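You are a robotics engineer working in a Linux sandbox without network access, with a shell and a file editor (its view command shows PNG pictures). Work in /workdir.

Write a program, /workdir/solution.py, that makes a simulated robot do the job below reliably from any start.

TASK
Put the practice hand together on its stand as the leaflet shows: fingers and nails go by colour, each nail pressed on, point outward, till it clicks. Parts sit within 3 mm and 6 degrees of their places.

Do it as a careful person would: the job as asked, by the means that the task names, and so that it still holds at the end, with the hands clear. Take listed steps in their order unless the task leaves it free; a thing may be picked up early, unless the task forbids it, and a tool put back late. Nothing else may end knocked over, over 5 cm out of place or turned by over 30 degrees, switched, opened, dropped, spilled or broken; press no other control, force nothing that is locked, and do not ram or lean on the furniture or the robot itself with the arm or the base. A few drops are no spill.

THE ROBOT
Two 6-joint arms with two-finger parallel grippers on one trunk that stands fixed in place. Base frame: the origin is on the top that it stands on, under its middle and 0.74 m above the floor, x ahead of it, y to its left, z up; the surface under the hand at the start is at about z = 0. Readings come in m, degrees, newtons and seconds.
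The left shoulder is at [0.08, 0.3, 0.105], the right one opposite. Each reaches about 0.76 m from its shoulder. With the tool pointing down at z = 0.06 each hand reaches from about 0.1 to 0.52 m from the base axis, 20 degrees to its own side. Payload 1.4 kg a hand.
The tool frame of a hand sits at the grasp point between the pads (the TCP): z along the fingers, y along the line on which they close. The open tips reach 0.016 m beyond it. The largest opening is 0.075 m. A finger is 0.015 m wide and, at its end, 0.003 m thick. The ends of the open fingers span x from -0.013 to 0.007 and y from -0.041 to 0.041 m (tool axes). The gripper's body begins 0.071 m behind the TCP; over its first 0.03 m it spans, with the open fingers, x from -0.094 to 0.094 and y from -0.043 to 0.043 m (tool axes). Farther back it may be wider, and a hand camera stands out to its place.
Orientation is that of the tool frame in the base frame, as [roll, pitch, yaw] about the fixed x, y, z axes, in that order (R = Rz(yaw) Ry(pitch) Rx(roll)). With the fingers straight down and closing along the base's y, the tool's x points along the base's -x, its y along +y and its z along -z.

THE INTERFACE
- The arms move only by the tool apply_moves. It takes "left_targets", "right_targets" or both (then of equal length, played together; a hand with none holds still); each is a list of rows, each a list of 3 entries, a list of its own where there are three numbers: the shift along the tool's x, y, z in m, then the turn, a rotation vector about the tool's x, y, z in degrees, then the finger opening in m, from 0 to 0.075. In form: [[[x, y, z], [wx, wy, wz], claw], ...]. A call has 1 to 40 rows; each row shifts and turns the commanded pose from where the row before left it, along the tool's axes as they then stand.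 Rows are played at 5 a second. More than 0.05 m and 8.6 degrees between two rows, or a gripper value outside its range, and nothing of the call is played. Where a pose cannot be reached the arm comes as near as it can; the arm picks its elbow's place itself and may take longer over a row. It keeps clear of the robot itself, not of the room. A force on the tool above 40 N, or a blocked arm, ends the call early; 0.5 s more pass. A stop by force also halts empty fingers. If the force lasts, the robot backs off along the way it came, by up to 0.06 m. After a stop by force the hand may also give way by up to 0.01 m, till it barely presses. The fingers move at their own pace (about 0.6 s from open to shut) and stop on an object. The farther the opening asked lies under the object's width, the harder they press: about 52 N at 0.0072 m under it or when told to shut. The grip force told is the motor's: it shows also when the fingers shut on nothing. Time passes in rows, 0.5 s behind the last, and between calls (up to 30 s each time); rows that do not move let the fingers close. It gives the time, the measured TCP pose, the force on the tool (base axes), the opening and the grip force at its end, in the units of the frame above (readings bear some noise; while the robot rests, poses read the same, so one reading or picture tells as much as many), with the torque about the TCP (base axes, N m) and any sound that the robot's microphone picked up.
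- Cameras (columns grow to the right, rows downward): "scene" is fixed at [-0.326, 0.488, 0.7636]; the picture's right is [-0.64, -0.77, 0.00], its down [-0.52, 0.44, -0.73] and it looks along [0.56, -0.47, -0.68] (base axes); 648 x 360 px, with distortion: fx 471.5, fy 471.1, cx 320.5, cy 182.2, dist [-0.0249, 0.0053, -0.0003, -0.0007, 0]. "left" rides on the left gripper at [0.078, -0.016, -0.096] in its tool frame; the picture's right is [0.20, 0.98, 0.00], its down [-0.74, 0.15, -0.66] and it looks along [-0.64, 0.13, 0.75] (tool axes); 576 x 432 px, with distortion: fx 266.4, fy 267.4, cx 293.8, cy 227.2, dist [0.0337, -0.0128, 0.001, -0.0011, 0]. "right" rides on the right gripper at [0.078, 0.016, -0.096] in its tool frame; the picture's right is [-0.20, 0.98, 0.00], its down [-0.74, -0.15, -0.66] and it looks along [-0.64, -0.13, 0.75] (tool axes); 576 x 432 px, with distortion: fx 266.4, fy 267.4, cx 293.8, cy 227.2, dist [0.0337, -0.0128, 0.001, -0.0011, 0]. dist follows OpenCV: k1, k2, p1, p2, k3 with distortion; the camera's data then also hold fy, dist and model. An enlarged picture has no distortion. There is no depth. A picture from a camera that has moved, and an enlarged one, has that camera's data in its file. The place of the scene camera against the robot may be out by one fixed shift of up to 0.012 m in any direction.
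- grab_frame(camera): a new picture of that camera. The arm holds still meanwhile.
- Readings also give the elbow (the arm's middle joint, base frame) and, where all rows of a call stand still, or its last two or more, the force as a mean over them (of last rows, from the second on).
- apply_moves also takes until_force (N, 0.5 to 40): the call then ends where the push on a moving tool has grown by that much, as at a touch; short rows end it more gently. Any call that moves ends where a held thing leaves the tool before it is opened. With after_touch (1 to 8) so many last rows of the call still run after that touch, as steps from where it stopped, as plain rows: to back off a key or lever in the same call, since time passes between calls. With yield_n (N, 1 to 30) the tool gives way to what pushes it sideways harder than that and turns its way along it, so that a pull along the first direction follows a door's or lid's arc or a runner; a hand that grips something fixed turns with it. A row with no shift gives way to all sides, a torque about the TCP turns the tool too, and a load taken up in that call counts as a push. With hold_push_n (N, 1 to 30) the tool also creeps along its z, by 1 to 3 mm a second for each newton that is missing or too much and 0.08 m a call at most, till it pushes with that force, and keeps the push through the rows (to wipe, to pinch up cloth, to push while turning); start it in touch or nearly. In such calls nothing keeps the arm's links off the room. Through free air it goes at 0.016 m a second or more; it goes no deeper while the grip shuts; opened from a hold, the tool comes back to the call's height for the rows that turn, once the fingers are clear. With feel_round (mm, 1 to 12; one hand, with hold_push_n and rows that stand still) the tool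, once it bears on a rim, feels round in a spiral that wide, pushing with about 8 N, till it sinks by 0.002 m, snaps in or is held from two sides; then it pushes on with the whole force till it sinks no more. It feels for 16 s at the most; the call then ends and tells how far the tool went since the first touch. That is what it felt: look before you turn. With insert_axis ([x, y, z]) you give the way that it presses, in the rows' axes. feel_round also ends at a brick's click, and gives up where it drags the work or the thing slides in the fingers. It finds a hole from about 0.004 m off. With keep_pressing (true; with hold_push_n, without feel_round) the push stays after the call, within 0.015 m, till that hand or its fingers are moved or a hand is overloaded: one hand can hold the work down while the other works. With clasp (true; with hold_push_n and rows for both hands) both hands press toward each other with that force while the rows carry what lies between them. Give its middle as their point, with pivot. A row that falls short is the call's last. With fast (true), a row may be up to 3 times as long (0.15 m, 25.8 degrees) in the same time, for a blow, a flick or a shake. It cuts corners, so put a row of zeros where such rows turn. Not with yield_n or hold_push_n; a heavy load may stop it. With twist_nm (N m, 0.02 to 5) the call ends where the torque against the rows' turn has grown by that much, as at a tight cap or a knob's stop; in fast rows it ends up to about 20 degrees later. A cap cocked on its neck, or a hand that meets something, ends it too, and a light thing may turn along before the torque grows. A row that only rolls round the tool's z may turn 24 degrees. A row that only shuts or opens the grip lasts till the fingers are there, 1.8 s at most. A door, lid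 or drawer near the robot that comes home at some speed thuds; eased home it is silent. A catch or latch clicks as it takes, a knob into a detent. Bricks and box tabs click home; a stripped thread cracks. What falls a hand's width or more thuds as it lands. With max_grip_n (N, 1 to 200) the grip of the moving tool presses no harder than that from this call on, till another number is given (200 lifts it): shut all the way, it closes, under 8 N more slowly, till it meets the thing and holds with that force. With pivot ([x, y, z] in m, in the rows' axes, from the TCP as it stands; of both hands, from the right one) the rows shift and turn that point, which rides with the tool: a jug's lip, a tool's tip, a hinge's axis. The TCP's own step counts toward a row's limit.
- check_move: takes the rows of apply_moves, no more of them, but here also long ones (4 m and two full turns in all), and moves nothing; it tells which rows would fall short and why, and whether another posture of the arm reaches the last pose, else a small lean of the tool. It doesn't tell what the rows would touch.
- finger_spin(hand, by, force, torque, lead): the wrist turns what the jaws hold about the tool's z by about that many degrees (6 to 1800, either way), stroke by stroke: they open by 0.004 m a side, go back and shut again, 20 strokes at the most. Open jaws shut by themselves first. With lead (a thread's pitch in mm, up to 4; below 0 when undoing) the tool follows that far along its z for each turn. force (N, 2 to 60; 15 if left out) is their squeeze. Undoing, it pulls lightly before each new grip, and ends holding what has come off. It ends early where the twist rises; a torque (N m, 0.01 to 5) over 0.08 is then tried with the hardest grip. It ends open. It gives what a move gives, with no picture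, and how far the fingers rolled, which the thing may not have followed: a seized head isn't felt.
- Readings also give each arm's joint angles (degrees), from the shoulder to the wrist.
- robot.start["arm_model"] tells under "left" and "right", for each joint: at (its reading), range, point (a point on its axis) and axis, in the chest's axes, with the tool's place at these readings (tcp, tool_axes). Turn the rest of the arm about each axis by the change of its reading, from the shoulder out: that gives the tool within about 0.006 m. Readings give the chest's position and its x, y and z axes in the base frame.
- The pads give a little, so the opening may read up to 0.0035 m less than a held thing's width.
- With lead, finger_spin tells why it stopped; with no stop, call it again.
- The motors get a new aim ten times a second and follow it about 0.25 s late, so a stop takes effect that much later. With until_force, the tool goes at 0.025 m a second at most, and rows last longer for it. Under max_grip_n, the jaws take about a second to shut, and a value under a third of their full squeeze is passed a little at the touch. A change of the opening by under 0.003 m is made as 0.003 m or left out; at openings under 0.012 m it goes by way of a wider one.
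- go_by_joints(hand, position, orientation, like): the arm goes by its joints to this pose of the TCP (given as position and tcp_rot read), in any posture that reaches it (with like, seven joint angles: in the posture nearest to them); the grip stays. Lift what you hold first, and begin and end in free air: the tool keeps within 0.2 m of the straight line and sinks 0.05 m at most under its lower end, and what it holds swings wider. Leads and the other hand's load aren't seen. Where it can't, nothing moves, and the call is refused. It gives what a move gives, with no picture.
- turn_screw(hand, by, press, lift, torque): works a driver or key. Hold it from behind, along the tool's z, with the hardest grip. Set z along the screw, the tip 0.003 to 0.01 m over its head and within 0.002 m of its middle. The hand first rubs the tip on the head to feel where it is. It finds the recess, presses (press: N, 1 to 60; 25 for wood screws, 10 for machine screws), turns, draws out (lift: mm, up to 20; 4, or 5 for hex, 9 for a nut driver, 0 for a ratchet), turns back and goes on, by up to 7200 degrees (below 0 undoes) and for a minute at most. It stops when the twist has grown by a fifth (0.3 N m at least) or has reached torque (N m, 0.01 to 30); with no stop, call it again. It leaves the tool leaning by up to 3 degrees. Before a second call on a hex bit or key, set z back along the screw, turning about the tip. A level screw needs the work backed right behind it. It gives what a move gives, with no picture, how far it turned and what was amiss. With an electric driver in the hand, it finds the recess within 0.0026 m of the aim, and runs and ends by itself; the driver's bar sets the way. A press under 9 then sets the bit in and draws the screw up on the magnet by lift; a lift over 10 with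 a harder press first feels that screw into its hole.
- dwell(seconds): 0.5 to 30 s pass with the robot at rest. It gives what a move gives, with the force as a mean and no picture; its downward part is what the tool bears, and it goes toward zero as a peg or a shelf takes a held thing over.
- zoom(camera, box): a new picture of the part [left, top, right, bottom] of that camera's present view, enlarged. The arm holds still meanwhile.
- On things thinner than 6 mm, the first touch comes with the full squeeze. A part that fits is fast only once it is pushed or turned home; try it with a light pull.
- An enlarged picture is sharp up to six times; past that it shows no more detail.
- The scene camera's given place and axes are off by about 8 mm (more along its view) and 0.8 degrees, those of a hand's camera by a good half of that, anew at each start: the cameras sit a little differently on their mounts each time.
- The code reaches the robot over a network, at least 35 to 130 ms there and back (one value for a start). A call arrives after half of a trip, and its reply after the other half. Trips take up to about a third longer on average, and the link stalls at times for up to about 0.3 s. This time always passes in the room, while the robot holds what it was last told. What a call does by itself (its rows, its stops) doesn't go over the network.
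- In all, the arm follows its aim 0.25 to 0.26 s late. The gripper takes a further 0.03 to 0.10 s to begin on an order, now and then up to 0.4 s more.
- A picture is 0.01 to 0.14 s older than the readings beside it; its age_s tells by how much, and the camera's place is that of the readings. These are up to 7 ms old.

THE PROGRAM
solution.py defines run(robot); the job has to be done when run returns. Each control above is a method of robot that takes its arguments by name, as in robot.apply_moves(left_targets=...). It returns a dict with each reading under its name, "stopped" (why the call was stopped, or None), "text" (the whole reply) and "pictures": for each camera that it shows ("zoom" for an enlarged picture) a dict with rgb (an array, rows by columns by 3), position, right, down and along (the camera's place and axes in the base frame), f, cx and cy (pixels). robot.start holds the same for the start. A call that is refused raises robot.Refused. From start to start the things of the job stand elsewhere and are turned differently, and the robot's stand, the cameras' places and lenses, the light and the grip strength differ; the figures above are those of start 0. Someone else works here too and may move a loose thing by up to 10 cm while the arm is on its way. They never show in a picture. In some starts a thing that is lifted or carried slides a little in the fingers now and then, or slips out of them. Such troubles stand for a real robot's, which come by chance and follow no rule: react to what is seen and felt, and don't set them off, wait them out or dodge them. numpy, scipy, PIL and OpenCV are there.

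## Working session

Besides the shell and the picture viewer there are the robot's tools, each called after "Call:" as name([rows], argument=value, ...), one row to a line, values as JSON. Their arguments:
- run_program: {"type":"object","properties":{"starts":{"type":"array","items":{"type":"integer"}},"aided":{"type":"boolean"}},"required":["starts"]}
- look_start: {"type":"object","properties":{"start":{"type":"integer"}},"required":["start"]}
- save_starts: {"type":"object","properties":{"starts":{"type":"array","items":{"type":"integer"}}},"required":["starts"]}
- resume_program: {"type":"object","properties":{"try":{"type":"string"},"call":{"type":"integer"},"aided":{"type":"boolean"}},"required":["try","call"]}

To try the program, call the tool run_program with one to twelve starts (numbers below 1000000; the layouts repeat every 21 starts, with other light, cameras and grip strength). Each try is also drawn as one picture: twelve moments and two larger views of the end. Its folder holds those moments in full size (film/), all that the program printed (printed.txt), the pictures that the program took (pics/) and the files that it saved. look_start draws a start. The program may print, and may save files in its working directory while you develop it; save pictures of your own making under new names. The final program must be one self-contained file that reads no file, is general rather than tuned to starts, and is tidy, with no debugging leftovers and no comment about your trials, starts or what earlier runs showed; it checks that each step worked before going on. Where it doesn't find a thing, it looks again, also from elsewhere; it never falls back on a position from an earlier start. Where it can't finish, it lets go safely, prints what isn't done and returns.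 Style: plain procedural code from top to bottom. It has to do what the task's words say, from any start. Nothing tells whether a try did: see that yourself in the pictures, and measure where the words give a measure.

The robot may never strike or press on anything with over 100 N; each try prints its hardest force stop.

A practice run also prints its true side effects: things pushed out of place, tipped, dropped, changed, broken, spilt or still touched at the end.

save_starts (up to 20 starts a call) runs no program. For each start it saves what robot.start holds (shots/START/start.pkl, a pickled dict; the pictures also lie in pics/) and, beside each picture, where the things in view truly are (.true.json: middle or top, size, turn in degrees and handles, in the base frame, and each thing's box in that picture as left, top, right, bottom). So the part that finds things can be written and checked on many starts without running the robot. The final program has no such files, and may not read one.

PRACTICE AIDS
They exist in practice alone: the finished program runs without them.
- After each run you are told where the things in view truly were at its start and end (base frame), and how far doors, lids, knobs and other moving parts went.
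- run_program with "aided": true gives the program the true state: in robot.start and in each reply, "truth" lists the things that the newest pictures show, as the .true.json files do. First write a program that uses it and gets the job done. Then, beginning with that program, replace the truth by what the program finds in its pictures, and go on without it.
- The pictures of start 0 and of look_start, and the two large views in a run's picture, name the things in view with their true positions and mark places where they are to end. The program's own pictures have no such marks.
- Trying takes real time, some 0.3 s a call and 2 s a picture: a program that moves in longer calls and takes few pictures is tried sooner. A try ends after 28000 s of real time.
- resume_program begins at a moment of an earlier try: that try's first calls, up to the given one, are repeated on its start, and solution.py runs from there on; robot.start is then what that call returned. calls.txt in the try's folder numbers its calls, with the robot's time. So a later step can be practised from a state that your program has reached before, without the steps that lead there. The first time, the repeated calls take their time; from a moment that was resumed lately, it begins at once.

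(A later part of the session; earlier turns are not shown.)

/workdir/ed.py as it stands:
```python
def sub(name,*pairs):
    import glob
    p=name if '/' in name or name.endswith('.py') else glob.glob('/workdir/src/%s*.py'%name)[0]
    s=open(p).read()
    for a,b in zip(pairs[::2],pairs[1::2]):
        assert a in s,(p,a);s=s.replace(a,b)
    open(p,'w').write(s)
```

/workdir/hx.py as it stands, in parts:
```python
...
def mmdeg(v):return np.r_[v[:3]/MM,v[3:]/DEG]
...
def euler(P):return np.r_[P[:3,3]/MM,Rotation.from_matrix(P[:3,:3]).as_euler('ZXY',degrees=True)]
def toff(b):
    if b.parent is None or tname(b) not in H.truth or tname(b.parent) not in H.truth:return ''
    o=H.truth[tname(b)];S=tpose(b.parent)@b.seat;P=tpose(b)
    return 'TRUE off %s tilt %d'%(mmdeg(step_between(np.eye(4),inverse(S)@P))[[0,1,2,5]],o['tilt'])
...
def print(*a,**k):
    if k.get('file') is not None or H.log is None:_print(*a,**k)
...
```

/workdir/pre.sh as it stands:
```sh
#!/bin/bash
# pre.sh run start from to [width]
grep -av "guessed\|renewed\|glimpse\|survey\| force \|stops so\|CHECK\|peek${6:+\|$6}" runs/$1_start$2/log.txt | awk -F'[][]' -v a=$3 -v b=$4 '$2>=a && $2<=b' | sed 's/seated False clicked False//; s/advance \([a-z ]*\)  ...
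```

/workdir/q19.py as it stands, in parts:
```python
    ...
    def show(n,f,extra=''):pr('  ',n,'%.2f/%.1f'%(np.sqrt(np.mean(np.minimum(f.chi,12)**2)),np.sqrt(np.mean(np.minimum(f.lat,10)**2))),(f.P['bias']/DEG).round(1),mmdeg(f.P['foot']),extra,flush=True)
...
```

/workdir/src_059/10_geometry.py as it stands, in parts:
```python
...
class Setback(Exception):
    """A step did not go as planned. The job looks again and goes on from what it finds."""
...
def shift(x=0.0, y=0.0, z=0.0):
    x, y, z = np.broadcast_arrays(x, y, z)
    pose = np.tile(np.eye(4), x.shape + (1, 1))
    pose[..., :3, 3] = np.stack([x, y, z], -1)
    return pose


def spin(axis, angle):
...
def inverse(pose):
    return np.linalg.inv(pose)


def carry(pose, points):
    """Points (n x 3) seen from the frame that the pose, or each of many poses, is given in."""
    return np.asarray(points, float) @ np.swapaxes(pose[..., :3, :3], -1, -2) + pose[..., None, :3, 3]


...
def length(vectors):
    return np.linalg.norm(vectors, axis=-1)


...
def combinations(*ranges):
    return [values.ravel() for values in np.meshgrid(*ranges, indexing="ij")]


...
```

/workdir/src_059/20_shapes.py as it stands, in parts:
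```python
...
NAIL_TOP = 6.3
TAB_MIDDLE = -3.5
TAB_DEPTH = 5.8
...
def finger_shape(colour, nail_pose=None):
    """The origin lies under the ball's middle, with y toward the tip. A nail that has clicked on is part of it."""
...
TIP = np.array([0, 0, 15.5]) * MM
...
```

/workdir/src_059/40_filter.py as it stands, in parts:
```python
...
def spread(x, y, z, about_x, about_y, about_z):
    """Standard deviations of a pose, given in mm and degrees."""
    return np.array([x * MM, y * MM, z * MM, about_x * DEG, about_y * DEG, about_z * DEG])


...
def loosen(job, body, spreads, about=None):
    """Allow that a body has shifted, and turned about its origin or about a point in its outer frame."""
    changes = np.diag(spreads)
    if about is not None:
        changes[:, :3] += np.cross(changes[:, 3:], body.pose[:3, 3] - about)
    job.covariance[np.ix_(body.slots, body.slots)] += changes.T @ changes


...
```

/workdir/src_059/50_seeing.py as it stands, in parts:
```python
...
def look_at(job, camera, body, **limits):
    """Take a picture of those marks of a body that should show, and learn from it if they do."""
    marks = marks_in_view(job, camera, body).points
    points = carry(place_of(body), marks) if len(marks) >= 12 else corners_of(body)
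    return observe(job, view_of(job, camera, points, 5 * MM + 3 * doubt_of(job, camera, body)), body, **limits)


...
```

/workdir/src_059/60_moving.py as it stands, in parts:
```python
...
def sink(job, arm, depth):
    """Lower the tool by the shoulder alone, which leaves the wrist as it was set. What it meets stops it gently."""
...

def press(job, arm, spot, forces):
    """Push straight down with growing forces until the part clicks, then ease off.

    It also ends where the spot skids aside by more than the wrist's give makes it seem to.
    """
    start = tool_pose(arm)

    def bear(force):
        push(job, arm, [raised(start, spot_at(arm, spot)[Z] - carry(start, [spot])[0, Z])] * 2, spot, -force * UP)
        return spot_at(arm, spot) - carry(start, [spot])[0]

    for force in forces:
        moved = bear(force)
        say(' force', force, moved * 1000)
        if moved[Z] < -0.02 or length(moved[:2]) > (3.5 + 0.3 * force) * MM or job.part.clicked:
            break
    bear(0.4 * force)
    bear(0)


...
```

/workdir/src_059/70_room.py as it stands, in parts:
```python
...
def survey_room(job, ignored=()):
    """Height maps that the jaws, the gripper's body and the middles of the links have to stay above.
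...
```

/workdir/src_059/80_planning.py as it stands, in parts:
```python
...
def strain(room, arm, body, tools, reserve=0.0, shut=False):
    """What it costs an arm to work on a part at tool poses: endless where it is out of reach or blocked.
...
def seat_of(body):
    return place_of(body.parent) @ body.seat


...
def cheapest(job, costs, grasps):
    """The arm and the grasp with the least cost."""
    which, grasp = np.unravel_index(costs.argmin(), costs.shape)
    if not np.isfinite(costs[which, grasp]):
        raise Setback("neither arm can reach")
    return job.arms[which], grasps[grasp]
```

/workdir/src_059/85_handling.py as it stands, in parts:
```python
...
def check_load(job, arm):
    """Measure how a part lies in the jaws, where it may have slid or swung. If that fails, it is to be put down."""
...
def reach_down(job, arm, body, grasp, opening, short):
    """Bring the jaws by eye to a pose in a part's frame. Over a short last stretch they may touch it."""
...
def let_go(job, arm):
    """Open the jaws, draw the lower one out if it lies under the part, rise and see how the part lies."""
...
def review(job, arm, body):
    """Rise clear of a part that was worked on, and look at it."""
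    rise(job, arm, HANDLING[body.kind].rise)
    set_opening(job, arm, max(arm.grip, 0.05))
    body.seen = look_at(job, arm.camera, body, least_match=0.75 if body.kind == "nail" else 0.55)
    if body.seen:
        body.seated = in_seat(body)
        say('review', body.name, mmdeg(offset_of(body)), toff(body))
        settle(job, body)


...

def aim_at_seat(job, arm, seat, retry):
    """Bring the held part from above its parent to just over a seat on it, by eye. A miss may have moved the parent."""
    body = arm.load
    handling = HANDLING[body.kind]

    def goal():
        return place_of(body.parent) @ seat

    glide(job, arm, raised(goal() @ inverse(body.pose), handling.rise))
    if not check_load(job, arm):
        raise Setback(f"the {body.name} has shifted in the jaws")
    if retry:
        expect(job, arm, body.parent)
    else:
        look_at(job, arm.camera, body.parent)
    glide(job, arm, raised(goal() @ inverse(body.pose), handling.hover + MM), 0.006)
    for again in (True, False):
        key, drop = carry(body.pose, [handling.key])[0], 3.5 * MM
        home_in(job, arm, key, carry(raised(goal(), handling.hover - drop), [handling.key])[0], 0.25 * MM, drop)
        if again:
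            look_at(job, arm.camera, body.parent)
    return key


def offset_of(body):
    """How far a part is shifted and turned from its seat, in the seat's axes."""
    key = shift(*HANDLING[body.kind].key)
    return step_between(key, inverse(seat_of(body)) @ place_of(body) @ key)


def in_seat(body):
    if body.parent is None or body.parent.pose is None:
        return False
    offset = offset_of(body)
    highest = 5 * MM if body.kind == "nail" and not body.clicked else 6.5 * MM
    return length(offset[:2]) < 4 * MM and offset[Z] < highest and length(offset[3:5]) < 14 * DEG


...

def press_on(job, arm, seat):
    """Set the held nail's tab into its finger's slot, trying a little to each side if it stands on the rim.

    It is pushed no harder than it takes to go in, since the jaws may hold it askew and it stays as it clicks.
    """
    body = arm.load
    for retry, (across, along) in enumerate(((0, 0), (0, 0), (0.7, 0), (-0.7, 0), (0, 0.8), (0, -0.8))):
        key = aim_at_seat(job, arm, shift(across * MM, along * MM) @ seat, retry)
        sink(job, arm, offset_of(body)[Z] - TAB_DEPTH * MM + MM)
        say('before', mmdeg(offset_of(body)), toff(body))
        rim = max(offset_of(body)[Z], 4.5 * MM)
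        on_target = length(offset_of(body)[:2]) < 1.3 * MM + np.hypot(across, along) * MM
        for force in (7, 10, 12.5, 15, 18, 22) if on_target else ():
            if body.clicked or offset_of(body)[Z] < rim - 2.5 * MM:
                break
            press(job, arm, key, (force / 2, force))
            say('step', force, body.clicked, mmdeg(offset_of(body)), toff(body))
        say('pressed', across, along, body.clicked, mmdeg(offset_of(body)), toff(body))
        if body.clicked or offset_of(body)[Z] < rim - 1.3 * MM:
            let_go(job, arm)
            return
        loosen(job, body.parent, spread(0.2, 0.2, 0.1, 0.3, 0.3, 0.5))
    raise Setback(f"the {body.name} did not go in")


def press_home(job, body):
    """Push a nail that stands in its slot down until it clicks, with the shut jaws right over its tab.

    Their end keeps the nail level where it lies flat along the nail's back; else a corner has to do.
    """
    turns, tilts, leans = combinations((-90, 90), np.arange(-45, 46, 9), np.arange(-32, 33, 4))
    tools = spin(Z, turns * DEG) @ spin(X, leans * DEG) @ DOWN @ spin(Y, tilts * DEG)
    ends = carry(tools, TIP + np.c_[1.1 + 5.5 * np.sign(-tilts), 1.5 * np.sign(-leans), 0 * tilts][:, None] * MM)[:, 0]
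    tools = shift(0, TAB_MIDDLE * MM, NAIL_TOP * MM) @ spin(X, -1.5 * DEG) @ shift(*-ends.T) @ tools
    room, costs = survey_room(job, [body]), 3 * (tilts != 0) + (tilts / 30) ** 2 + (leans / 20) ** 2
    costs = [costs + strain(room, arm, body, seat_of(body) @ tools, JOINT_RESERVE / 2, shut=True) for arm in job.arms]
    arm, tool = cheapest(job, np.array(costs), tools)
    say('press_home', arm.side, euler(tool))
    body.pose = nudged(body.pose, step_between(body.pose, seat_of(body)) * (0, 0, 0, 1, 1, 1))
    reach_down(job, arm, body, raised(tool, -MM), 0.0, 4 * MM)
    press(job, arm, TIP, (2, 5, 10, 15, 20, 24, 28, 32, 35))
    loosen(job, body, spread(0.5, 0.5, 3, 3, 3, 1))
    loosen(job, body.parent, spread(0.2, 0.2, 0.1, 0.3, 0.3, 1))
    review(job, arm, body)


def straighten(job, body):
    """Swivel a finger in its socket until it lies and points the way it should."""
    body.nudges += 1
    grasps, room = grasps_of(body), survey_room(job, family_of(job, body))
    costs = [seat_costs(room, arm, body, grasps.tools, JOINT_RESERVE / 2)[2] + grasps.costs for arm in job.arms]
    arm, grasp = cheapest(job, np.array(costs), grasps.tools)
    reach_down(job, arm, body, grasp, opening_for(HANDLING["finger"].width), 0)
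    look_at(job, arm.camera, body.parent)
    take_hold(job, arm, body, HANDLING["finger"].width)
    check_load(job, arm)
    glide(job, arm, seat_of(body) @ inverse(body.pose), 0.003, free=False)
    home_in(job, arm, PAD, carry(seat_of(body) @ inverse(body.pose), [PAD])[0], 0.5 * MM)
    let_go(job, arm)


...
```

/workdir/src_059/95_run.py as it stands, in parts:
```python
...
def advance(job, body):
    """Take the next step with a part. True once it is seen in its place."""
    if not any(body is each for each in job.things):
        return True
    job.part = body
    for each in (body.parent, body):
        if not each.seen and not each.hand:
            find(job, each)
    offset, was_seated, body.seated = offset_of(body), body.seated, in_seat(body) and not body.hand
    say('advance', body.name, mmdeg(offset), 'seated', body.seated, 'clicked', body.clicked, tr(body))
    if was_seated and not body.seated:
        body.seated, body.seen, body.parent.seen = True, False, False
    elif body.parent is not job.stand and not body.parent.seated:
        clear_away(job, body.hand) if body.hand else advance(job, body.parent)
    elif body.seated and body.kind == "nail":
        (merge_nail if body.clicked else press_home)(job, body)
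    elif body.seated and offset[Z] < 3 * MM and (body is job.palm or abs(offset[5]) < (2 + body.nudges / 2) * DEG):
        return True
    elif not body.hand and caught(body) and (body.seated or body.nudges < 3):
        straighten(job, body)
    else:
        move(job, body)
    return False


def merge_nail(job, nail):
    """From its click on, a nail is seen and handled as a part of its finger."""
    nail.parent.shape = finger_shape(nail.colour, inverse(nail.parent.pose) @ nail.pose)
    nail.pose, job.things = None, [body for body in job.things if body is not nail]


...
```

```bash
cd /workdir && for a in "1033 2460 2520" "1035 1240 1300" "1036 1945 2010"; do set -- $a; grep -a " force \|STOPPED\|press_home\|review\|advance" runs/057_start$1/log.txt | awk -F'[][]' -v a=$2 -v b=$3 '$2>=a && $2<=b' | sed 's/  */ /g' | cut -c1-150 | head -22; echo; done
```

```text
[2460] force 7.5 [-0.5 0.7 -1.5]
[2461] force 15 [-1.8 1.8 -3.7]
[2466] review blue nail [ 0.1 0.3 4.1 -0.2 1.3 0.6] TRUE off [ 0.5 -0.1 4.8 1. ] tilt 1
[2466] advance blue nail [-0. 0.3 3.2 0.1 0.8 0.6] seated True clicked False T [540. 106. 26.] yaw -8 tilt 1
[2466] press_home left [ -0.7 -2. 21.8 90.2 -8. -178.5]
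[2475] force 2 [-0.3 0.2 -0.8]
[2476] force 5 [-0.6 0.4 -1.5]
[2477] force 10 [-0.2 0.9 -2.5]
[2478] force 15 [-0.3 1.1 -3.6]
[2479] force 20 [-0.9 1.4 -5.2]
[2480] force 24 [-2. 1.9 -8.8]
[2481] force 28 [ -2.8 2.3 -13.7]
[2482] STOPPED stopped in row 2 (left hand): the force on the tool passed its limit at 100 N (the readings are from after the stop); the commanded pos
[2485] advance blue nail [-0.1 0.4 3.5 -0.2 0.8 0.4] seated True clicked False T [531. 107. 25.] yaw -1 tilt 7
[2485] press_home left [ -1.8 -4.2 21.8 -89.7 12. 178.5]
[2501] force 2 [-0.7 0. -0.6]
[2502] force 5 [-1.3 -0.1 -1.7]
[2503] force 10 [-2. -0.5 -2.9]
[2504] force 15 [-2.5 -0.6 -3.5]
[2505] force 20 [-2.5 -0.8 -4.5]
[2506] force 24 [-4.2 0.6 -7.3]
[2507] force 28 [ -6.1 1.5 -11.7]

[1240] force 12.5 [-0.9 0.6 -2.9]
[1245] review green nail [ 0.8 -0.3 3.8 -0.1 1.7 -0.1] TRUE off [0.5 0.1 4.8 0. ] tilt 2
[1245] advance green nail [ 0.3 -0.2 3.2 -0.2 1.1 -0.1] seated True clicked False T [484. 39. 26.] yaw 8 tilt 2
[1245] press_home left [ -2.8 -4.2 21.6 -89.6 16. 178.4]
[1256] force 2 [-0.1 0. -0.5]
[1258] force 5 [ 0.3 -0.3 -1.6]
[1258] force 10 [ 0.6 -0.1 -2.6]
[1260] force 15 [ 0.4 0.5 -4.3]
[1260] force 20 [ 0.2 0.5 -5.1]
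[1262] force 24 [-0.2 0.9 -6.1]
[1262] force 28 [-1.1 1.9 -9. ]
[1264] STOPPED stopped in row 2 (left hand): the force on the tool passed its limit at 51 N (the readings are from after the stop); the commanded pose
[1266] advance green nail [ 0.3 -0.4 3. -0.2 0.3 -0.1] seated True clicked False T [479. 37. 24.] yaw 12 tilt 5
[1266] press_home right [ -4.9 -2. 21. 90.7 -24. -178.4]
[1288] force 2 [-1.5 -0.7 -1.6]
[1288] force 5 [-1.8 -0.6 -3.4]
[1290] force 10 [-2.4 -0.7 -5.5]
[1290] force 15 [-3.2 -1.5 -7.1]
[1292] force 20 [ -4.7 -2.7 -10.7]
[1296] review green nail [-6.6 -1.2 -0.3 -2.2 0.2 3.9] TRUE off [ 1.1 -0.6 -0.2 -0. ] tilt 1
[1296] advance green nail [-6.6 -1.2 -0.3 -2.2 0.2 3.9] seated False clicked True T [479. 37. 21.] yaw 12 tilt 1

[1950] review blue nail [-1.7 -0.7 4.1 0.3 0.1 -0.1] TRUE off [ 0.5 -0.5 4.8 -1. ] tilt 1
[1950] advance blue nail [-0.6 0.1 3.5 0.4 -0.3 -0.1] seated True clicked False T [518. 33. 26.] yaw -15 tilt 1
[1950] press_home left [ -2.8 -4.2 21.6 -89.6 16. 178.4]
[1969] force 2 [-1.3 -0.7 0.4]
[1970] force 5 [-1.1 -0.6 -1.4]
[1971] force 10 [-0.9 -0.9 -3. ]
[1972] force 15 [-1.5 -0.6 -4.1]
[1973] force 20 [-2. -0.5 -6. ]
[1974] force 24 [-3.4 0.8 -9.1]
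[1975] STOPPED stopped in row 2 (left hand): the force on the tool passed its limit at 42 N (the readings are from after the stop); the commanded pose
[1977] advance blue nail [-1.4 0.3 3.2 -0.1 0.1 -0.3] seated True clicked False T [508. 35. 24.] yaw -7 tilt 4
[1977] press_home left [ -2.8 -4.2 21.6 -89.6 16. 178.4]
[1988] force 2 [-0.4 0. -0.4]
[1990] force 5 [-0.8 -0.1 -1. ]
[1990] force 10 [-1.2 -0.1 -2.5]
[1991] force 15 [-2.9 0.6 -6.2]
[1996] review blue nail [-12.2 -0.8 -0.2 -1.3 0.2 7.5] TRUE off [-0.3 -0.4 -0.2 -0. ] tilt 0
[1996] advance blue nail [-12.2 -0.8 -0.2 -1.3 0.2 7.5] seated False clicked True T [508. 35. 21.] yaw -7 tilt 0
```

```bash
cd /workdir && ./pre.sh 057 1033 940 1200 170 "fit\|slot " | head -40; ./pre.sh 057 1036 1960 2100 170 "fit\|slot " | head -24
```

```text
[940] step 15 False [-0.3 -0.9 5.6 0.7 -0.1 0.] TRUE off [0.2 -1.1 6.8 1.] tilt 3
[945] step 18 False [-0.6 1.2 1. 1.3 -0. -0.1] TRUE off [0.2 1.1 1.8 1.] tilt 17
[945] pressed 0 0 False [-0.6 1.2 1. 1.3 -0. -0.1] TRUE off [0.2 1.1 1.8 1.] tilt 17
[955] examine red nail True 2.87 lead 0.24 [429.7 -1.8 22.2 65. -13.3 -1.2] T [430. -2. 24.] yaw 66 tilt 15
[955] adv T [430. -2. 24.] yaw 66 tilt 15
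[955] pick right [-0. -2.1 15.9 -90. 0. 171.] cost 0.5
[982] shut 13.79 T [430. -2. 24.] yaw 65 tilt 15
[983] deliver [-0.4 -1.4 16. -90.8 1.6 170.9] seat 0.1 rest 2.3 [373. 25. -24. 0.]
[985] SETBACK the red finger is not where it was
[987] examine red finger False -0.05 lead -0.05 [478.5 -23. 14.4 46.9 29.6 8.1] T [479. -10. 97.] yaw 64 tilt 7
[990] examine red finger False -0.05 lead -0.05 [479.3 -22.1 16.4 45.6 30.5 9.6] T [523. -56. 80.] yaw 88 tilt 44
[997] examine red finger False -0.13 lead -0.13 [439.8 -10.8 24.5 89.5 -2.5 -177.] T [478. 18. 138.] yaw -133 tilt 25
[1002] examine red finger False 0.05 lead 0.05 [474.8 -25.2 12.2 81.6 11.5 -3.] T [383. 56. 41.] yaw 146 tilt 43
[1008] examine palm True 0.69 lead 0.69 [520.7 -24.4 12.3 4.5 0.2 -0.4] T [514. -28. 23.] yaw 5 tilt 0
[1011] examine red finger False -0.17 lead -0.17 [838.7 230.8 252.5 85. -39.3 -18.8] T [435. -60. 53.] yaw 52 tilt 27
[1016] examine red finger False -0.06 lead 0.12 [835. 230.6 256.1 96.7 -26.2 -17.3] T [435. -60. 53.] yaw 52 tilt 27
[1027] examine red finger False 0.00 lead 0.00 [474.5 -22.3 11.9 65.5 0.3 0.1] T [434. -59. 52.] yaw 52 tilt 28
[1041] examine red finger False -0.01 lead -0.01 [471.3 -24.6 11.6 65.4 -0.8 -2.2] T [464. 6. 125.] yaw -128 tilt 36
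[1041] deliver [-0.4 -1.4 16.1 -90.8 1.6 170.9] seat 0.7 rest 2.7 [355. 21. -24. 0.]
[1054] review red nail [-5.7 83.8 -8. -7.8 -26.8 129.6] TRUE off [0.3 -0.1 2.9 -0.] tilt 17
[1077] examine red finger True 0.63 lead 0.08 [337.4 72.5 -1.3 -159.9 -2.2 -0.8] T [348. 48. 8.] yaw -160 tilt 0
[1077] adv T [356. 25. 12.] yaw -160 tilt 17
[1077] adv T [348. 48. 8.] yaw -160 tilt 0
[1077] pick right [0. 33.6 18.5 90. 0. -153.] cost 0.7
[1096] shut 17.3 T [348. 48. 8.] yaw -159 tilt 0
[1098] deliver [0.2 33.4 15.5 89.1 1. -149.8] seat 0.6 rest 2.0 [259. 71. 0. 0.]
[1130] set in 0 0 [0.3 -0.3 6.8 -1.2 0.3 -0.2] TRUE off [0.4 -0.3 3.5 -1.2] tilt 5
[1134] review red finger [-0.1 0.2 5. 2.5 -1.4 -0.2] TRUE off [0.4 -0.3 -0.5 -1.2] tilt 0
[1134] adv T [430. -3. 24.] yaw 66 tilt 17
[1134] pick right [0. 0.1 15.5 90. 0. -171.] cost 0.9
[1146] SETBACK the red nail is not where it was
[1173] examine red nail False 2.58 lead 0.11 [429. -2.3 22.5 67. -16.9 -3.9] T [430. -3. 24.] yaw 66 tilt 17
[1185] examine red nail True 2.70 lead 0.38 [429.1 -2.3 22.6 66.6 -17. -3.3] T [430. -3. 24.] yaw 66 tilt 17
[1185] adv T [430. -3. 24.] yaw 66 tilt 17
[1185] pick left [-0. -0.6 16.2 -90. 0. 162.] cost 0.7
[1975] SETBACK the left arm stopped short
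[1977] advance blue nail [-1.4 0.3 3.2 -0.1 0.1 -0.3] seated True clicked False T [508. 35. 24.] yaw -7 tilt 4
[1977] press_home left [-2.8 -4.2 21.6 -89.6 16. 178.4]
[1991] TEXT heard: snap
[1996] review blue nail [-12.2 -0.8 -0.2 -1.3 0.2 7.5] TRUE off [-0.3 -0.4 -0.2 -0.] tilt 0
[1996] advance blue nail [-12.2 -0.8 -0.2 -1.3 0.2 7.5] seated False clicked True T [508. 35. 21.] yaw -7 tilt 0
[1996] pick left [-2.4 0.8 16.7 -90. 8. 153.] cost 2.0
[2010] shut 13.70 T [509. 35. 22.] yaw -8 tilt 2
[2011] deliver [-2. 1. 17.2 -90.7 6.7 147.8] seat 1.6 rest 5.4 [537. 107. 0. 0.]
[2013] DESYNC left [1.5 5.9 -21.9 2.9 1. 0.3] at [-26.9 54. 39.7 74.6 25.4 76.6]
[2014] SETBACK the left arm was held up
[2016] DESYNC left [-4.2 2.7 -24.6 1.9 2.9 0.1] at [-27.3 53.9 38.8 75.1 24.8 76.6]
[2016] SETBACK the left arm was held up
[2018] DESYNC left [-5. 0.6 -23.5 1.7 3. -0.1] at [-27.5 53.8 37.6 75.9 24.5 76.5]
[2019] SETBACK the left arm was held up
[2020] DESYNC left [-4.3 1.3 -23.6 1.5 2.9 -0.] at [-27.5 53.4 37.4 76. 24.3 76.6]
[2021] SETBACK the left arm was held up
[2023] DESYNC left [-4.5 0.3 -22.2 1.3 2.9 -0.2] at [-27.6 53.3 36.3 76.7 24.5 76.7]
[2024] SETBACK the left arm was held up
[2024] adv T [509. 28. 67.] yaw -13 tilt 21
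[2024] deliver [-2. 1. 17.2 -90.7 6.7 147.8] seat 2.3 rest 5.5 [513. 109. 0. 0.]
[2027] SETBACK the blue finger is not where it was
[2029] examine blue finger False 0.01 lead 0.01 [497.9 -35.4 13. 6.4 8. -13.] T [505. -14. 85.] yaw -22 tilt 39
[2036] examine blue finger False 0.08 lead 0.08 [498.5 -40.1 12.4 7.3 2.8 -12.2] T [453. 13. 83.] yaw 125 tilt 48
```

```bash
cd /workdir && cat > q33.py <<'EOF'
import sys,glob,re
for d in sorted(glob.glob('runs/%s_start*'%sys.argv[1])):
    cur=None
    for l in open(d+'/log.txt',errors='ignore').read().split('\n'):
        m=re.match(r'\[(\d+)\] +(.*)',l)
        if not m:continue
        t,s=int(m[1]),m[2]
        if s.startswith('peek'):cur=[];name=s[5:].split(' 0.')[0]
        elif cur is not None and s.startswith('fit'):
            k=re.match(r'fit (\d+) \w+ (.*?) (m([\d.]+) n(\d+) s([\d.]+)|None)',s)
            if k[2]!=name:cur.append((k[1],float(k[4] or 0),int(k[5] or 0),float(k[6] or 0)))
        elif cur is not None and re.match('before|set in|SETBACK',s):
            if any(c[1]<.55 or c[3]>10*c[1] for c in cur):print(d[-4:],t,name,s[:12],*['%s:%.2f/%d/%.0f'%c for c in cur])
            cur=None
EOF
python3 q33.py 057 | cut -c1-170 | awk '{n[$1]++; if(n[$1]<9)print}'; grep -ac peek runs/057_start*/log.txt | cut -d: -f2 | tr '\n' ' '
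```

```text
1030 1207 blue nail before [ 0.2 185:1.00/69/2 187:1.00/60/0 188:0.49/23/2
1033 512 green finger set in 0 0 [ 97:0.80/41/1 99:0.00/0/0 100:0.94/15/1
1033 985 red nail SETBACK the  186:0.00/0/0 187:0.05/3/1
1033 1214 red nail SETBACK the  222:0.00/0/0 223:0.03/2/6
1033 1415 red nail SETBACK the  261:0.17/12/1 262:0.59/29/3
1033 2619 blue nail SETBACK the  440:0.15/11/4 441:0.13/9/3
1033 3468 blue finger SETBACK the  589:0.44/39/3 590:0.69/59/4
1035 285 palm set in 0 0 [ 51:0.98/41/2 53:0.00/0/0 54:0.00/0/0
1035 1318 green nail SETBACK the  225:0.00/0/0 226:0.00/0/0
1036 381 palm set in 0 0 [ 56:1.00/55/3 58:0.00/0/0 59:0.00/0/0
1036 520 yellow finger set in 0 0 [ 80:0.08/4/2 81:0.96/46/2 83:0.97/62/4 84:0.97/62/1
1036 750 purple finger set in 0 0 [ 125:0.33/14/5 126:0.96/51/3 128:0.91/53/2 129:0.96/67/1
1036 1312 blue nail SETBACK the  208:0.00/0/0 209:1.00/76/4
1036 1356 blue nail before [-0.5 215:1.00/74/1 217:0.15/10/2 218:0.15/6/0
1036 2027 blue nail SETBACK the  310:0.00/0/0 311:0.08/6/5
1036 2622 palm set in 0 0 [ 407:0.95/19/1 409:0.00/0/0 410:0.00/0/0
1036 2788 palm set in 0 0 [ 431:1.00/50/0 433:0.00/0/0 434:0.00/0/0
1038 285 palm set in 0 0 [ 48:1.00/61/2 50:0.00/0/0 51:0.00/0/0
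1038 394 yellow finger set in 0 0 [ 68:0.77/36/2 70:1.00/16/1 71:0.00/0/0
1038 486 green finger set in 0 0 [ 83:0.81/39/0 85:0.00/0/0 86:0.00/0/0
1040 219 palm set in 0 0 [ 42:0.99/68/2 44:1.00/18/1 45:0.00/0/0
1040 398 green finger set in 0 0 [ 79:0.79/37/1 81:0.00/0/0 82:0.00/0/0
1042 156 palm set in 0 0 [ 33:1.00/39/1 35:0.00/0/0 36:0.00/0/0
1042 359 yellow finger set in 0 0 [ 69:0.67/31/1 71:0.80/20/1 72:0.52/12/0
1042 506 green finger set in 0 0 [ 97:0.79/30/2 99:0.00/0/0 100:0.00/0/0
1042 557 blue finger set in 0 0 [ 109:0.84/67/1 111:0.00/0/0 112:1.00/12/0
1042 628 purple finger set in 0 0 [ 124:0.82/49/1 126:0.00/0/0 127:0.00/0/0
1042 678 red nail before [-0.2 134:1.00/68/1 136:0.94/62/2 137:0.51/19/1
1049 166 palm set in 0 0 [ 34:1.00/36/2 36:0.00/0/0 37:0.00/0/0
1049 260 yellow finger set in 0 0 [ 53:0.79/42/1 55:0.47/8/1 56:0.36/5/0
1049 360 blue finger set in 0 0 [ 73:0.79/31/1 75:0.00/0/0 76:0.00/0/0
1049 408 purple finger set in 0 0 [ 83:0.74/40/1 85:0.00/0/0 86:0.00/0/0
16 12 37 11 18 36 13 11 11 12 12 12 
```

```bash
cd /workdir && cat > e.py <<'EOF'
from ed import sub
s=open('src/85_handling.py').read()
a=s.index('def press_on');b=s.index('def straighten')
s=s[:a]+'''def lies_level(job, arm):
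    """Whether the held nail, which may have pivoted on the slot's rim, is seen to lie as its seat has it."""
    level = check_load(job, arm) and length(offset_of(arm.load)[3:5]) < 5 * DEG
    say('level', level, mmdeg(offset_of(arm.load)), toff(arm.load))
    return level


def press_on(job, arm, seat):
    """Press the held nail's tab into its finger's slot, trying a little to each side if it stands on the rim.

    Pushed hard on the rim, it pivots in the jaws, and it stays as it clicks. So the push grows only while
    the tab sinks and the nail lies level.
    """
    body = arm.load
    for retry, (across, along) in enumerate(((0, 0.5), (0, 1.4), (0, -0.5), (0.9, 0.5), (-0.9, 0.5), (0, 2.2), (0, -1.3))):
        key = aim_at_seat(job, arm, shift(across * MM, along * MM) @ seat, True)
        sink(job, arm, offset_of(body)[Z] - TAB_DEPTH * MM + MM)
        say('before', mmdeg(offset_of(body)), toff(body))
        rim, sunk = max(offset_of(body)[Z], 4.5 * MM), 0.0
        on_target = length(offset_of(body)[:2] / MM - (across, along)) < 2
        for force, needed in zip((7, 10, 12.5, 15, 18, 22, 26, 30, 34), (0, 0, 0, 0, 0.9, 0.9, 1.6, 2.3, 2.3)):
            if body.clicked or not on_target or sunk < needed * MM or sunk > 2.3 * MM and not lies_level(job, arm):
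                break
            press(job, arm, key, (force / 2, force))
            sunk = max(sunk, rim - offset_of(body)[Z])
            say('step', force, body.clicked, mmdeg(offset_of(body)), toff(body))
        say('pressed', across, along, body.clicked, mmdeg(offset_of(body)), toff(body))
        if body.clicked or sunk > 2 * MM:
            let_go(job, arm)
            return
        loosen(job, body.parent, spread(0.2, 0.2, 0.1, 0.3, 0.3, 0.5))
    raise Setback(f"the {body.name} did not go in")


def press_home(job, body):
    """Push a nail that stands in its slot down until it clicks, with the shut jaws right over its tab.

    Their end levels the nail where it lies flat along the nail's back; else a corner has to do.
    """
    turns, tilts, leans = combinations((-90, 90), np.arange(-45, 46, 9), np.arange(-32, 33, 4))
    tools = spin(Z, turns * DEG) @ spin(X, leans * DEG) @ DOWN @ spin(Y, tilts * DEG)
    ends = carry(tools, TIP + np.c_[1.1 + 5.5 * np.sign(-tilts), 1.5 * np.sign(-leans), 0 * tilts][:, None] * MM)[:, 0]
    tools = shift(0, TAB_MIDDLE * MM, NAIL_TOP * MM) @ spin(X, -1.5 * DEG) @ shift(*-ends.T) @ tools
    room, costs = survey_room(job, [body]), 3 * (tilts != 0) + (tilts / 30) ** 2 + (leans / 20) ** 2
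    costs = [costs + strain(room, arm, body, seat_of(body) @ tools, JOINT_RESERVE / 2, shut=True) for arm in job.arms]
    arm, tool = cheapest(job, np.array(costs), tools)
    say('press_home', arm.side, euler(tool))
    offset = offset_of(body)
    reach_down(job, arm, body.parent, shift(offset[X], 0, offset[Z] - MM) @ body.seat @ tool, 0.0, 4 * MM)
    body.seen = False
    press(job, arm, TIP, (2, 5, 10, 15, 20, 24, 28, 32, 35), offset[Z] + 2 * MM)
    loosen(job, body, spread(0.5, 0.5, 3, 3, 3, 1) + np.abs(offset))
    review(job, arm, body)


'''+s[b:]
open('src/85_handling.py','w').write(s)
sub('85','''    body.seen = look_at(job, arm.camera, body, least_match=0.75 if body.kind == "nail" else 0.55)
''','''    if body.kind == "nail" and length(offset_of(body)[:3]) < 0.02:
        loosen(job, body.parent, spread(0.3, 0.3, 0.1, 0.3, 1, 2))
        body.parent.seen = look_at(job, arm.camera, body.parent)
    body.seen = look_at(job, arm.camera, body, least_match=0.75 if body.kind == "nail" else 0.55)
''','''    highest = 5 * MM if body.kind == "nail" and not body.clicked else 6.5 * MM
    return length(offset[:2]) < 4 * MM and offset[Z] < highest and length(offset[3:5]) < 14 * DEG
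''','''    highest, pitch = (5 * MM, 25 * DEG) if body.kind == "nail" else (6.5 * MM, 14 * DEG)
    return length(offset[:2]) < 4 * MM and offset[Z] < highest and length(offset[3:5] / (pitch, 14 * DEG)) < 1
''','def aim_at_seat(job, arm, seat, retry):','def aim_at_seat(job, arm, seat, wary):','''    if retry:
        expect''','''    if wary:
        expect''','''    """Bring the held part from above its parent to just over a seat on it, by eye. A miss may have moved the parent."""''',
'''    """Bring the held part from above its parent to just over a seat on it, by eye. If wary, the parent has to show."""''',
'for retry, (across, along) in enumerate(((0, 0.5), (0, 1.4), (0, -0.5), (0.9, 0.5), (-0.9, 0.5), (0, 2.2), (0, -1.3))):','for across, along in ((0, 0.5), (0, 1.4), (0, -0.5), (0.9, 0.5), (-0.9, 0.5), (0, 2.2), (0, -1.3)):')
sub('60','def press(job, arm, spot, forces):','def press(job, arm, spot, forces, way=0.012):',
'''    It also ends where the spot skids aside by more than the wrist's give makes it seem to.''','''    It also ends where the spot skids aside, or sinks beyond the way it has to go, by more than the arm's give
    makes it seem to.''',
'if moved[Z] < -0.02 or length','if -moved[Z] > way + 0.27 * force * MM or length')
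sub('95','''    job.part = body
    for each in (body.parent, body):''','''    if body.kind == "nail" and body.clicked and not body.hand:
        merge_nail(job, body)
        return True
    job.part = body
    for each in (body.parent, body):''','''        (merge_nail if body.clicked else press_home)(job, body)''','''        press_home(job, body)''',
'''    """From its click on, a nail is seen and handled as a part of its finger."""
    nail.parent.shape = finger_shape(nail.colour, inverse(nail.parent.pose) @ nail.pose)
''','''    """From its click on, a nail is seen and handled as a part of its finger, which may have swivelled."""
    finger = nail.parent
    finger.seen &= nail.seen and in_seat(nail)
    finger.shape = finger_shape(nail.colour, inverse(finger.pose) @ nail.pose if finger.seen else nail.seat)
''')
EOF
python3 e.py && sed -n 128,222p src/20_shapes.py
```

```text
def finger_section(y, width, top, insets):
    levels = (0, 0.08, 0.25, 0.5, 0.7, 0.85, 0.95, 1)
    return [(side * (width / 2 - inset), y, level * top) for level, inset in zip(levels, insets) for side in (-1, 1)]


def finger_shape(colour, nail_pose=None):
    """The origin lies under the ball's middle, with y toward the tip. A nail that has clicked on is part of it."""
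    slot = SLOT_PLACES[colour]
    levels = ((0, 5.2), (2, 5.75), (5, 6.1), (8, 6.25), (10, 6.35), (12, 6.2), (14, 5.4), (15.3, 3.6), (16, 0.5))
    ball = np.vstack([ring(0, 0, z, radius, 24) for z, radius in levels])
    neck = box((-4.1, 4.1), (4, 16), (0, 12))
    rounded, flat = (2.2, 1, 0.2, 0, 0.33, 1.3, 2.95, 4.85), (1.8, 1.15, 0.4, 0, 0, 0, 0.13, 2.05)
    body = finger_section(16, FINGER_WIDTHS[colour], 15.35, rounded) + finger_section(slot - 10.5, 16.9, 15.35, rounded)
    nose = ((-10.5, 16.05), (3, 16.1), (7, 15.05), (9.5, 12.5), (11.1, 5.65))
    tip = [corner for y, width in nose for corner in finger_section(slot + y, width, BED_TOP, flat)]
    solids = [ball, neck, body, tip]
    marks = [mark(ball, colour, 32, 0.15, lambda at: at[:, Y] < 3.5 * MM),
             mark(body, "skin", 40, 0.25, lambda at: np.abs(at[:, Y] / MM - (slot + 5.5) / 2) < (slot - 30) / 2),
             mark(tip, "skin", 40, 0.15, lambda at: at[:, Y] > (slot - 9) * MM)]
    coloured, skin = [ring(0, 0, 8, 3, 5), (0, 9, 6)], [box((-4, 4), np.linspace(22, slot - 12, 3), (8,))]
    beside = [box((-17, 17), np.linspace(18, slot + 5, 4), (7,)), box((-4, 4), (-12, slot + 21), (6,))]
    if nail_pose is None:
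        marks.append(mark(box((-1.95, 1.95), (slot - 4.75, slot + 4.75), (BED_TOP - 0.3,)), "dark", 28))
        skin.append(box((-5, 5), (slot + 5,), (6,)))
    else:
        solids.append(carry(nail_pose, nail_shell(9, 7) * MM) / MM)
        marks.append(mark(carry(nail_pose, nail_shell(19, 13) * MM) / MM, colour, 72, 0.2))
        coloured.append(box((-3, 3), (slot, slot + 8), (12,)))
    return shape(solids, marks, [(colour, 1, np.vstack(coloured)), ("skin", 1, np.vstack(skin)), ("skin", -1, np.vstack(beside))])


def nail_shell(steps, arcs):
    """Points on a nail's shell. The origin is the middle of its rim, with y toward the point."""
    stations = (0, 0.04, 0.12, 0.3, 0.55, 0.75, 0.9, 1)
    half_widths = (2.32, 5.04, 6.94, 7.65, 7.67, 7.01, 5.47, 2.65)
    heights = (2.7, 4.91, 5.96, 6.37, 6.06, 5.73, 4.97, 2.97)
    along = (1 - np.cos(np.linspace(0, np.pi, steps)))[:, None] / 2
    around = np.linspace(-np.pi / 2, np.pi / 2, arcs)
    x = PchipInterpolator(stations, half_widths)(along) * np.sin(around)
    z = PchipInterpolator(stations, heights)(along) * np.abs(np.cos(around)) ** 0.65
    return np.stack(np.broadcast_arrays(x, 27.7 * (along - 0.5), z), -1).reshape(-1, 3)


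def nail_shape(colour):
    tab = box((-TAB_WIDTH / 2, TAB_WIDTH / 2), (TAB_MIDDLE - 4.2, TAB_MIDDLE + 4.2), (-TAB_DEPTH, 2))
    return shape([nail_shell(9, 7), tab], [mark(nail_shell(19, 13), colour, 72, 0.12)],
                 [(colour, 1, np.vstack([ring(0, 0, 3, 1, 10) * (size, 2.1 * size, 1) for size in (2.5, 5)])),
                  (colour, -1, np.vstack([ring(0, 0, 3, 1, 12) * (size, size + 6.5, 1) for size in (11, 16)]))])


def seat_on_stand():
    return shift(PIN_MIDDLE[X] * MM, PIN_MIDDLE[Y] * MM, PLATE_TOP * MM)


def seat_on_palm(colour):
    x, y, angle = SOCKETS[colour]
    return shift(x * MM, y * MM) @ spin(Z, angle * DEG)


def seat_on_finger(colour):
    return shift(0, (SLOT_PLACES[colour] - TAB_MIDDLE) * MM, BED_TOP * MM)


# A jaw's outline in the tool frame, as x, distance from its inner face, and z: down the outer
# edge on the camera's side, round the tip, and back up the slanted edge.
JAW_OUTLINE = np.array([(7.77, 15.38, -34), (7.48, 10.52, -22), (7.24, 7.13, -13.25), (6.93, 5.52, -3),
                        (7.07, 2.33, 13.96), (6, 0, 14.47), (-5.2, -0.19, 13.74), (-26.9, 0.54, -11),
                        (-48.35, 2.11, -35)])
JAW_SLICES = ((14.3, -5, 2.3), (-3, -20, 5.5), (-13, -29, 7.2), (-34, -48, 15.4), (-71, -80, 24))
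JAW_FRONT = 7.2
TIP = np.array([0, 0, 15.5]) * MM
WIDE_OPEN = 0.075
HOUSING = box((-94, 6), (-43, 43), (-130, -71))
GRIPPER_POINTS = np.vstack([box(np.linspace(-94, 6, 7), np.linspace(-45, 45, 7), (-71,)),
                            box((-94, -69, -44, -19, 6), (-45, -22, 0, 22, 45), (-105,)),
                            box((30, 55), (-20, 0, 20), (-110,)), box((68, 91), (-34, -17, 0, 17, 34), (-82,)),
                            box((108,), (-34, -17, 0, 17, 34), (-101, -115)), box((112,), (-17, 17), (-140,))]) * MM


def jaw_solids(opening):
    """The gripper's housing, and each jaw as a stack of wedges."""
    return [solid(HOUSING)] + [solid([(x, side * (opening / 2 / MM + y), z) for z, back, thick in pair
                                      for x in (back, JAW_FRONT) for y in (0, thick)])
                               for side in (-1, 1) for pair in zip(JAW_SLICES, JAW_SLICES[1:])]


def jaw_points(opening):
    """Points round both jaws, closest together at their ends."""
    depths, backs, thicknesses = np.array(JAW_SLICES[::-1], float).T
    levels = ((TIP[Z] / MM, 4), (11.5, 2), (7, 3), (2, 2), (-4, 3), (-12, 2), (-22, 3), (-34, 2), (-52, 3))
    jaw = np.array([(x, y, z) for z, count in levels for x in np.linspace(np.interp(z, depths, backs), JAW_FRONT, count)
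                    for y in (0, np.interp(z, depths, thicknesses))]) * MM + np.multiply.outer(opening, [(0, 0.5, 0)])
    return np.concatenate([jaw, jaw * (1, -1, 1)], -2)
```

```bash
cd /workdir && cat st.sh; ./st.sh 057 2>&1 | cut -c1-200 | head -50; for s in runs/057_start*; do grep -a -B2 "STOPPED.*limit" $s/log.txt | grep -av "^--" | cut -c1-130 | sed "s/^/${s: -4} /; s/stopped in row//; s/the force on the tool passed its//"; done | head -60
```

```text
#!/bin/bash
# st.sh run : setbacks and outcome per start
for d in runs/$1_start*; do echo "== ${d##*start} $(grep -a 'END calls' $d/log.txt | cut -c1-30)"; grep -a "SETBACK\|FAILED\|EXC" $d/log.txt | sed 's/^\[[0-9]*\] //; s/ TRUE.*//; s/SETBACK //; s/the //g' | cut -c1-60 | sort | uniq -c | sort -rn | awk '{$1=$1; printf "%s; ", $0}'; echo; grep -a "review.*nail" $d/log.txt | grep -a TRUE | awk '{c=$3; t[c]=$NF} END{for(k in t)printf "%s t%s ",k,t[k]; print ""}'; done
== 1030 [1759] END calls 1391 cpu 177.
2 something is in way of right hand; 2 purple finger is not where it was; 1 yellow nail slipped out of jaws; 
purple t1 red t1 yellow t1 blue t0 green t0 
== 1031 [1746] END calls 1359 cpu 183.
1 yellow nail is not where it was; 1 something is in way of left hand; 1 blue nail slipped out of jaws; 1 blue nail is not where it was; 
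purple t3 red t1 yellow t2 blue t0 green t1 
== 1033 [6366] END calls 4626 cpu 635.
16 red finger is not where it was; 13 blue finger is not where it was; 5 something is in way of right hand; 4 left arm was held up; 2 something is in way of left hand; 2 red nail is not where it was; 
purple t0 red t21 yellow t0 blue t5 green t0 
== 1034 [1284] END calls 1041 cpu 120.
1 jaws missed purple nail; 
purple t5 red t1 yellow t1 blue t0 green t0 
== 1035 [6318] END calls 4986 cpu 524.
34 green finger is not where it was; 5 something is in way of left hand; 4 something is in way of right hand; 3 FAILED green nail; 1 yellow finger is not where it was; 1 left arm stopped short; 1 jaws
purple t1 red t1 yellow t3 blue t0 green t0 
== 1036 [5032] END calls 4436 cpu 425.
12 palm did not go in; 5 left arm was held up; 4 blue nail is nowhere to be seen; 3 blue nail is not where it was; 2 something is in way of left hand; 2 palm has shifted in jaws; 2 jaws missed blue na
red t5 yellow t1 blue t0 green t0 
== 1038 [1308] END calls 922 cpu 162.9
1 yellow finger is not where it was; 1 left arm finds no free way; 
purple t0 red t1 yellow t0 blue t0 green t1 
== 1040 [1135] END calls 895 cpu 116.8
1 jaws missed green finger; 
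purple t0 red t0 yellow t6 blue t5 green t1 
== 1041 [1288] END calls 1067 cpu 138.
2 right arm stopped short; 
purple t0 red t1 yellow t0 blue t1 green t0 
== 1042 [1552] END calls 1376 cpu 141.
4 something is in way of right hand; 1 yellow nail is not where it was; 1 green finger is not where it was; 
purple t1 red t1 yellow t2 blue t0 green t1 
== 1043 [1527] END calls 1189 cpu 152.
1 something is in way of left hand; 
purple t1 red t0 yellow t1 blue t1 green t2 
== 1049 [1136] END calls 837 cpu 104.4

purple t0 red t0 yellow t3 blue t2 green t0 
1033 [2480]  force 24 [-2.   1.9 -8.8]
1033 [2481]  force 28 [ -2.8   2.3 -13.7]
1033 [2482] STOPPED  2 (left hand):  limit at 100 N (the readings are from after the stop
1035 [1262]  force 24 [-0.2  0.9 -6.1]
1035 [1262]  force 28 [-1.1  1.9 -9. ]
1035 [1264] STOPPED  2 (left hand):  limit at 51 N (the readings are from after the stop)
1036 [1973]  force 20 [-2.  -0.5 -6. ]
1036 [1974]  force 24 [-3.4  0.8 -9.1]
1036 [1975] STOPPED  2 (left hand):  limit at 42 N (the readings are from after the stop)
1041 [628] fit 113 right blue finger m1.00 n90 s1.1 [-1.4 -0.1  0.1 -0.1  0.1 -0.2]
1041 [629] fit 114 right blue finger m1.00 n93 s0.5 [ 0.  -0.1 -0.1 -0.   0.  -0. ]
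1041 [637] STOPPED  2 (right hand):  limit at 40 N (the readings are from after the stop)
```

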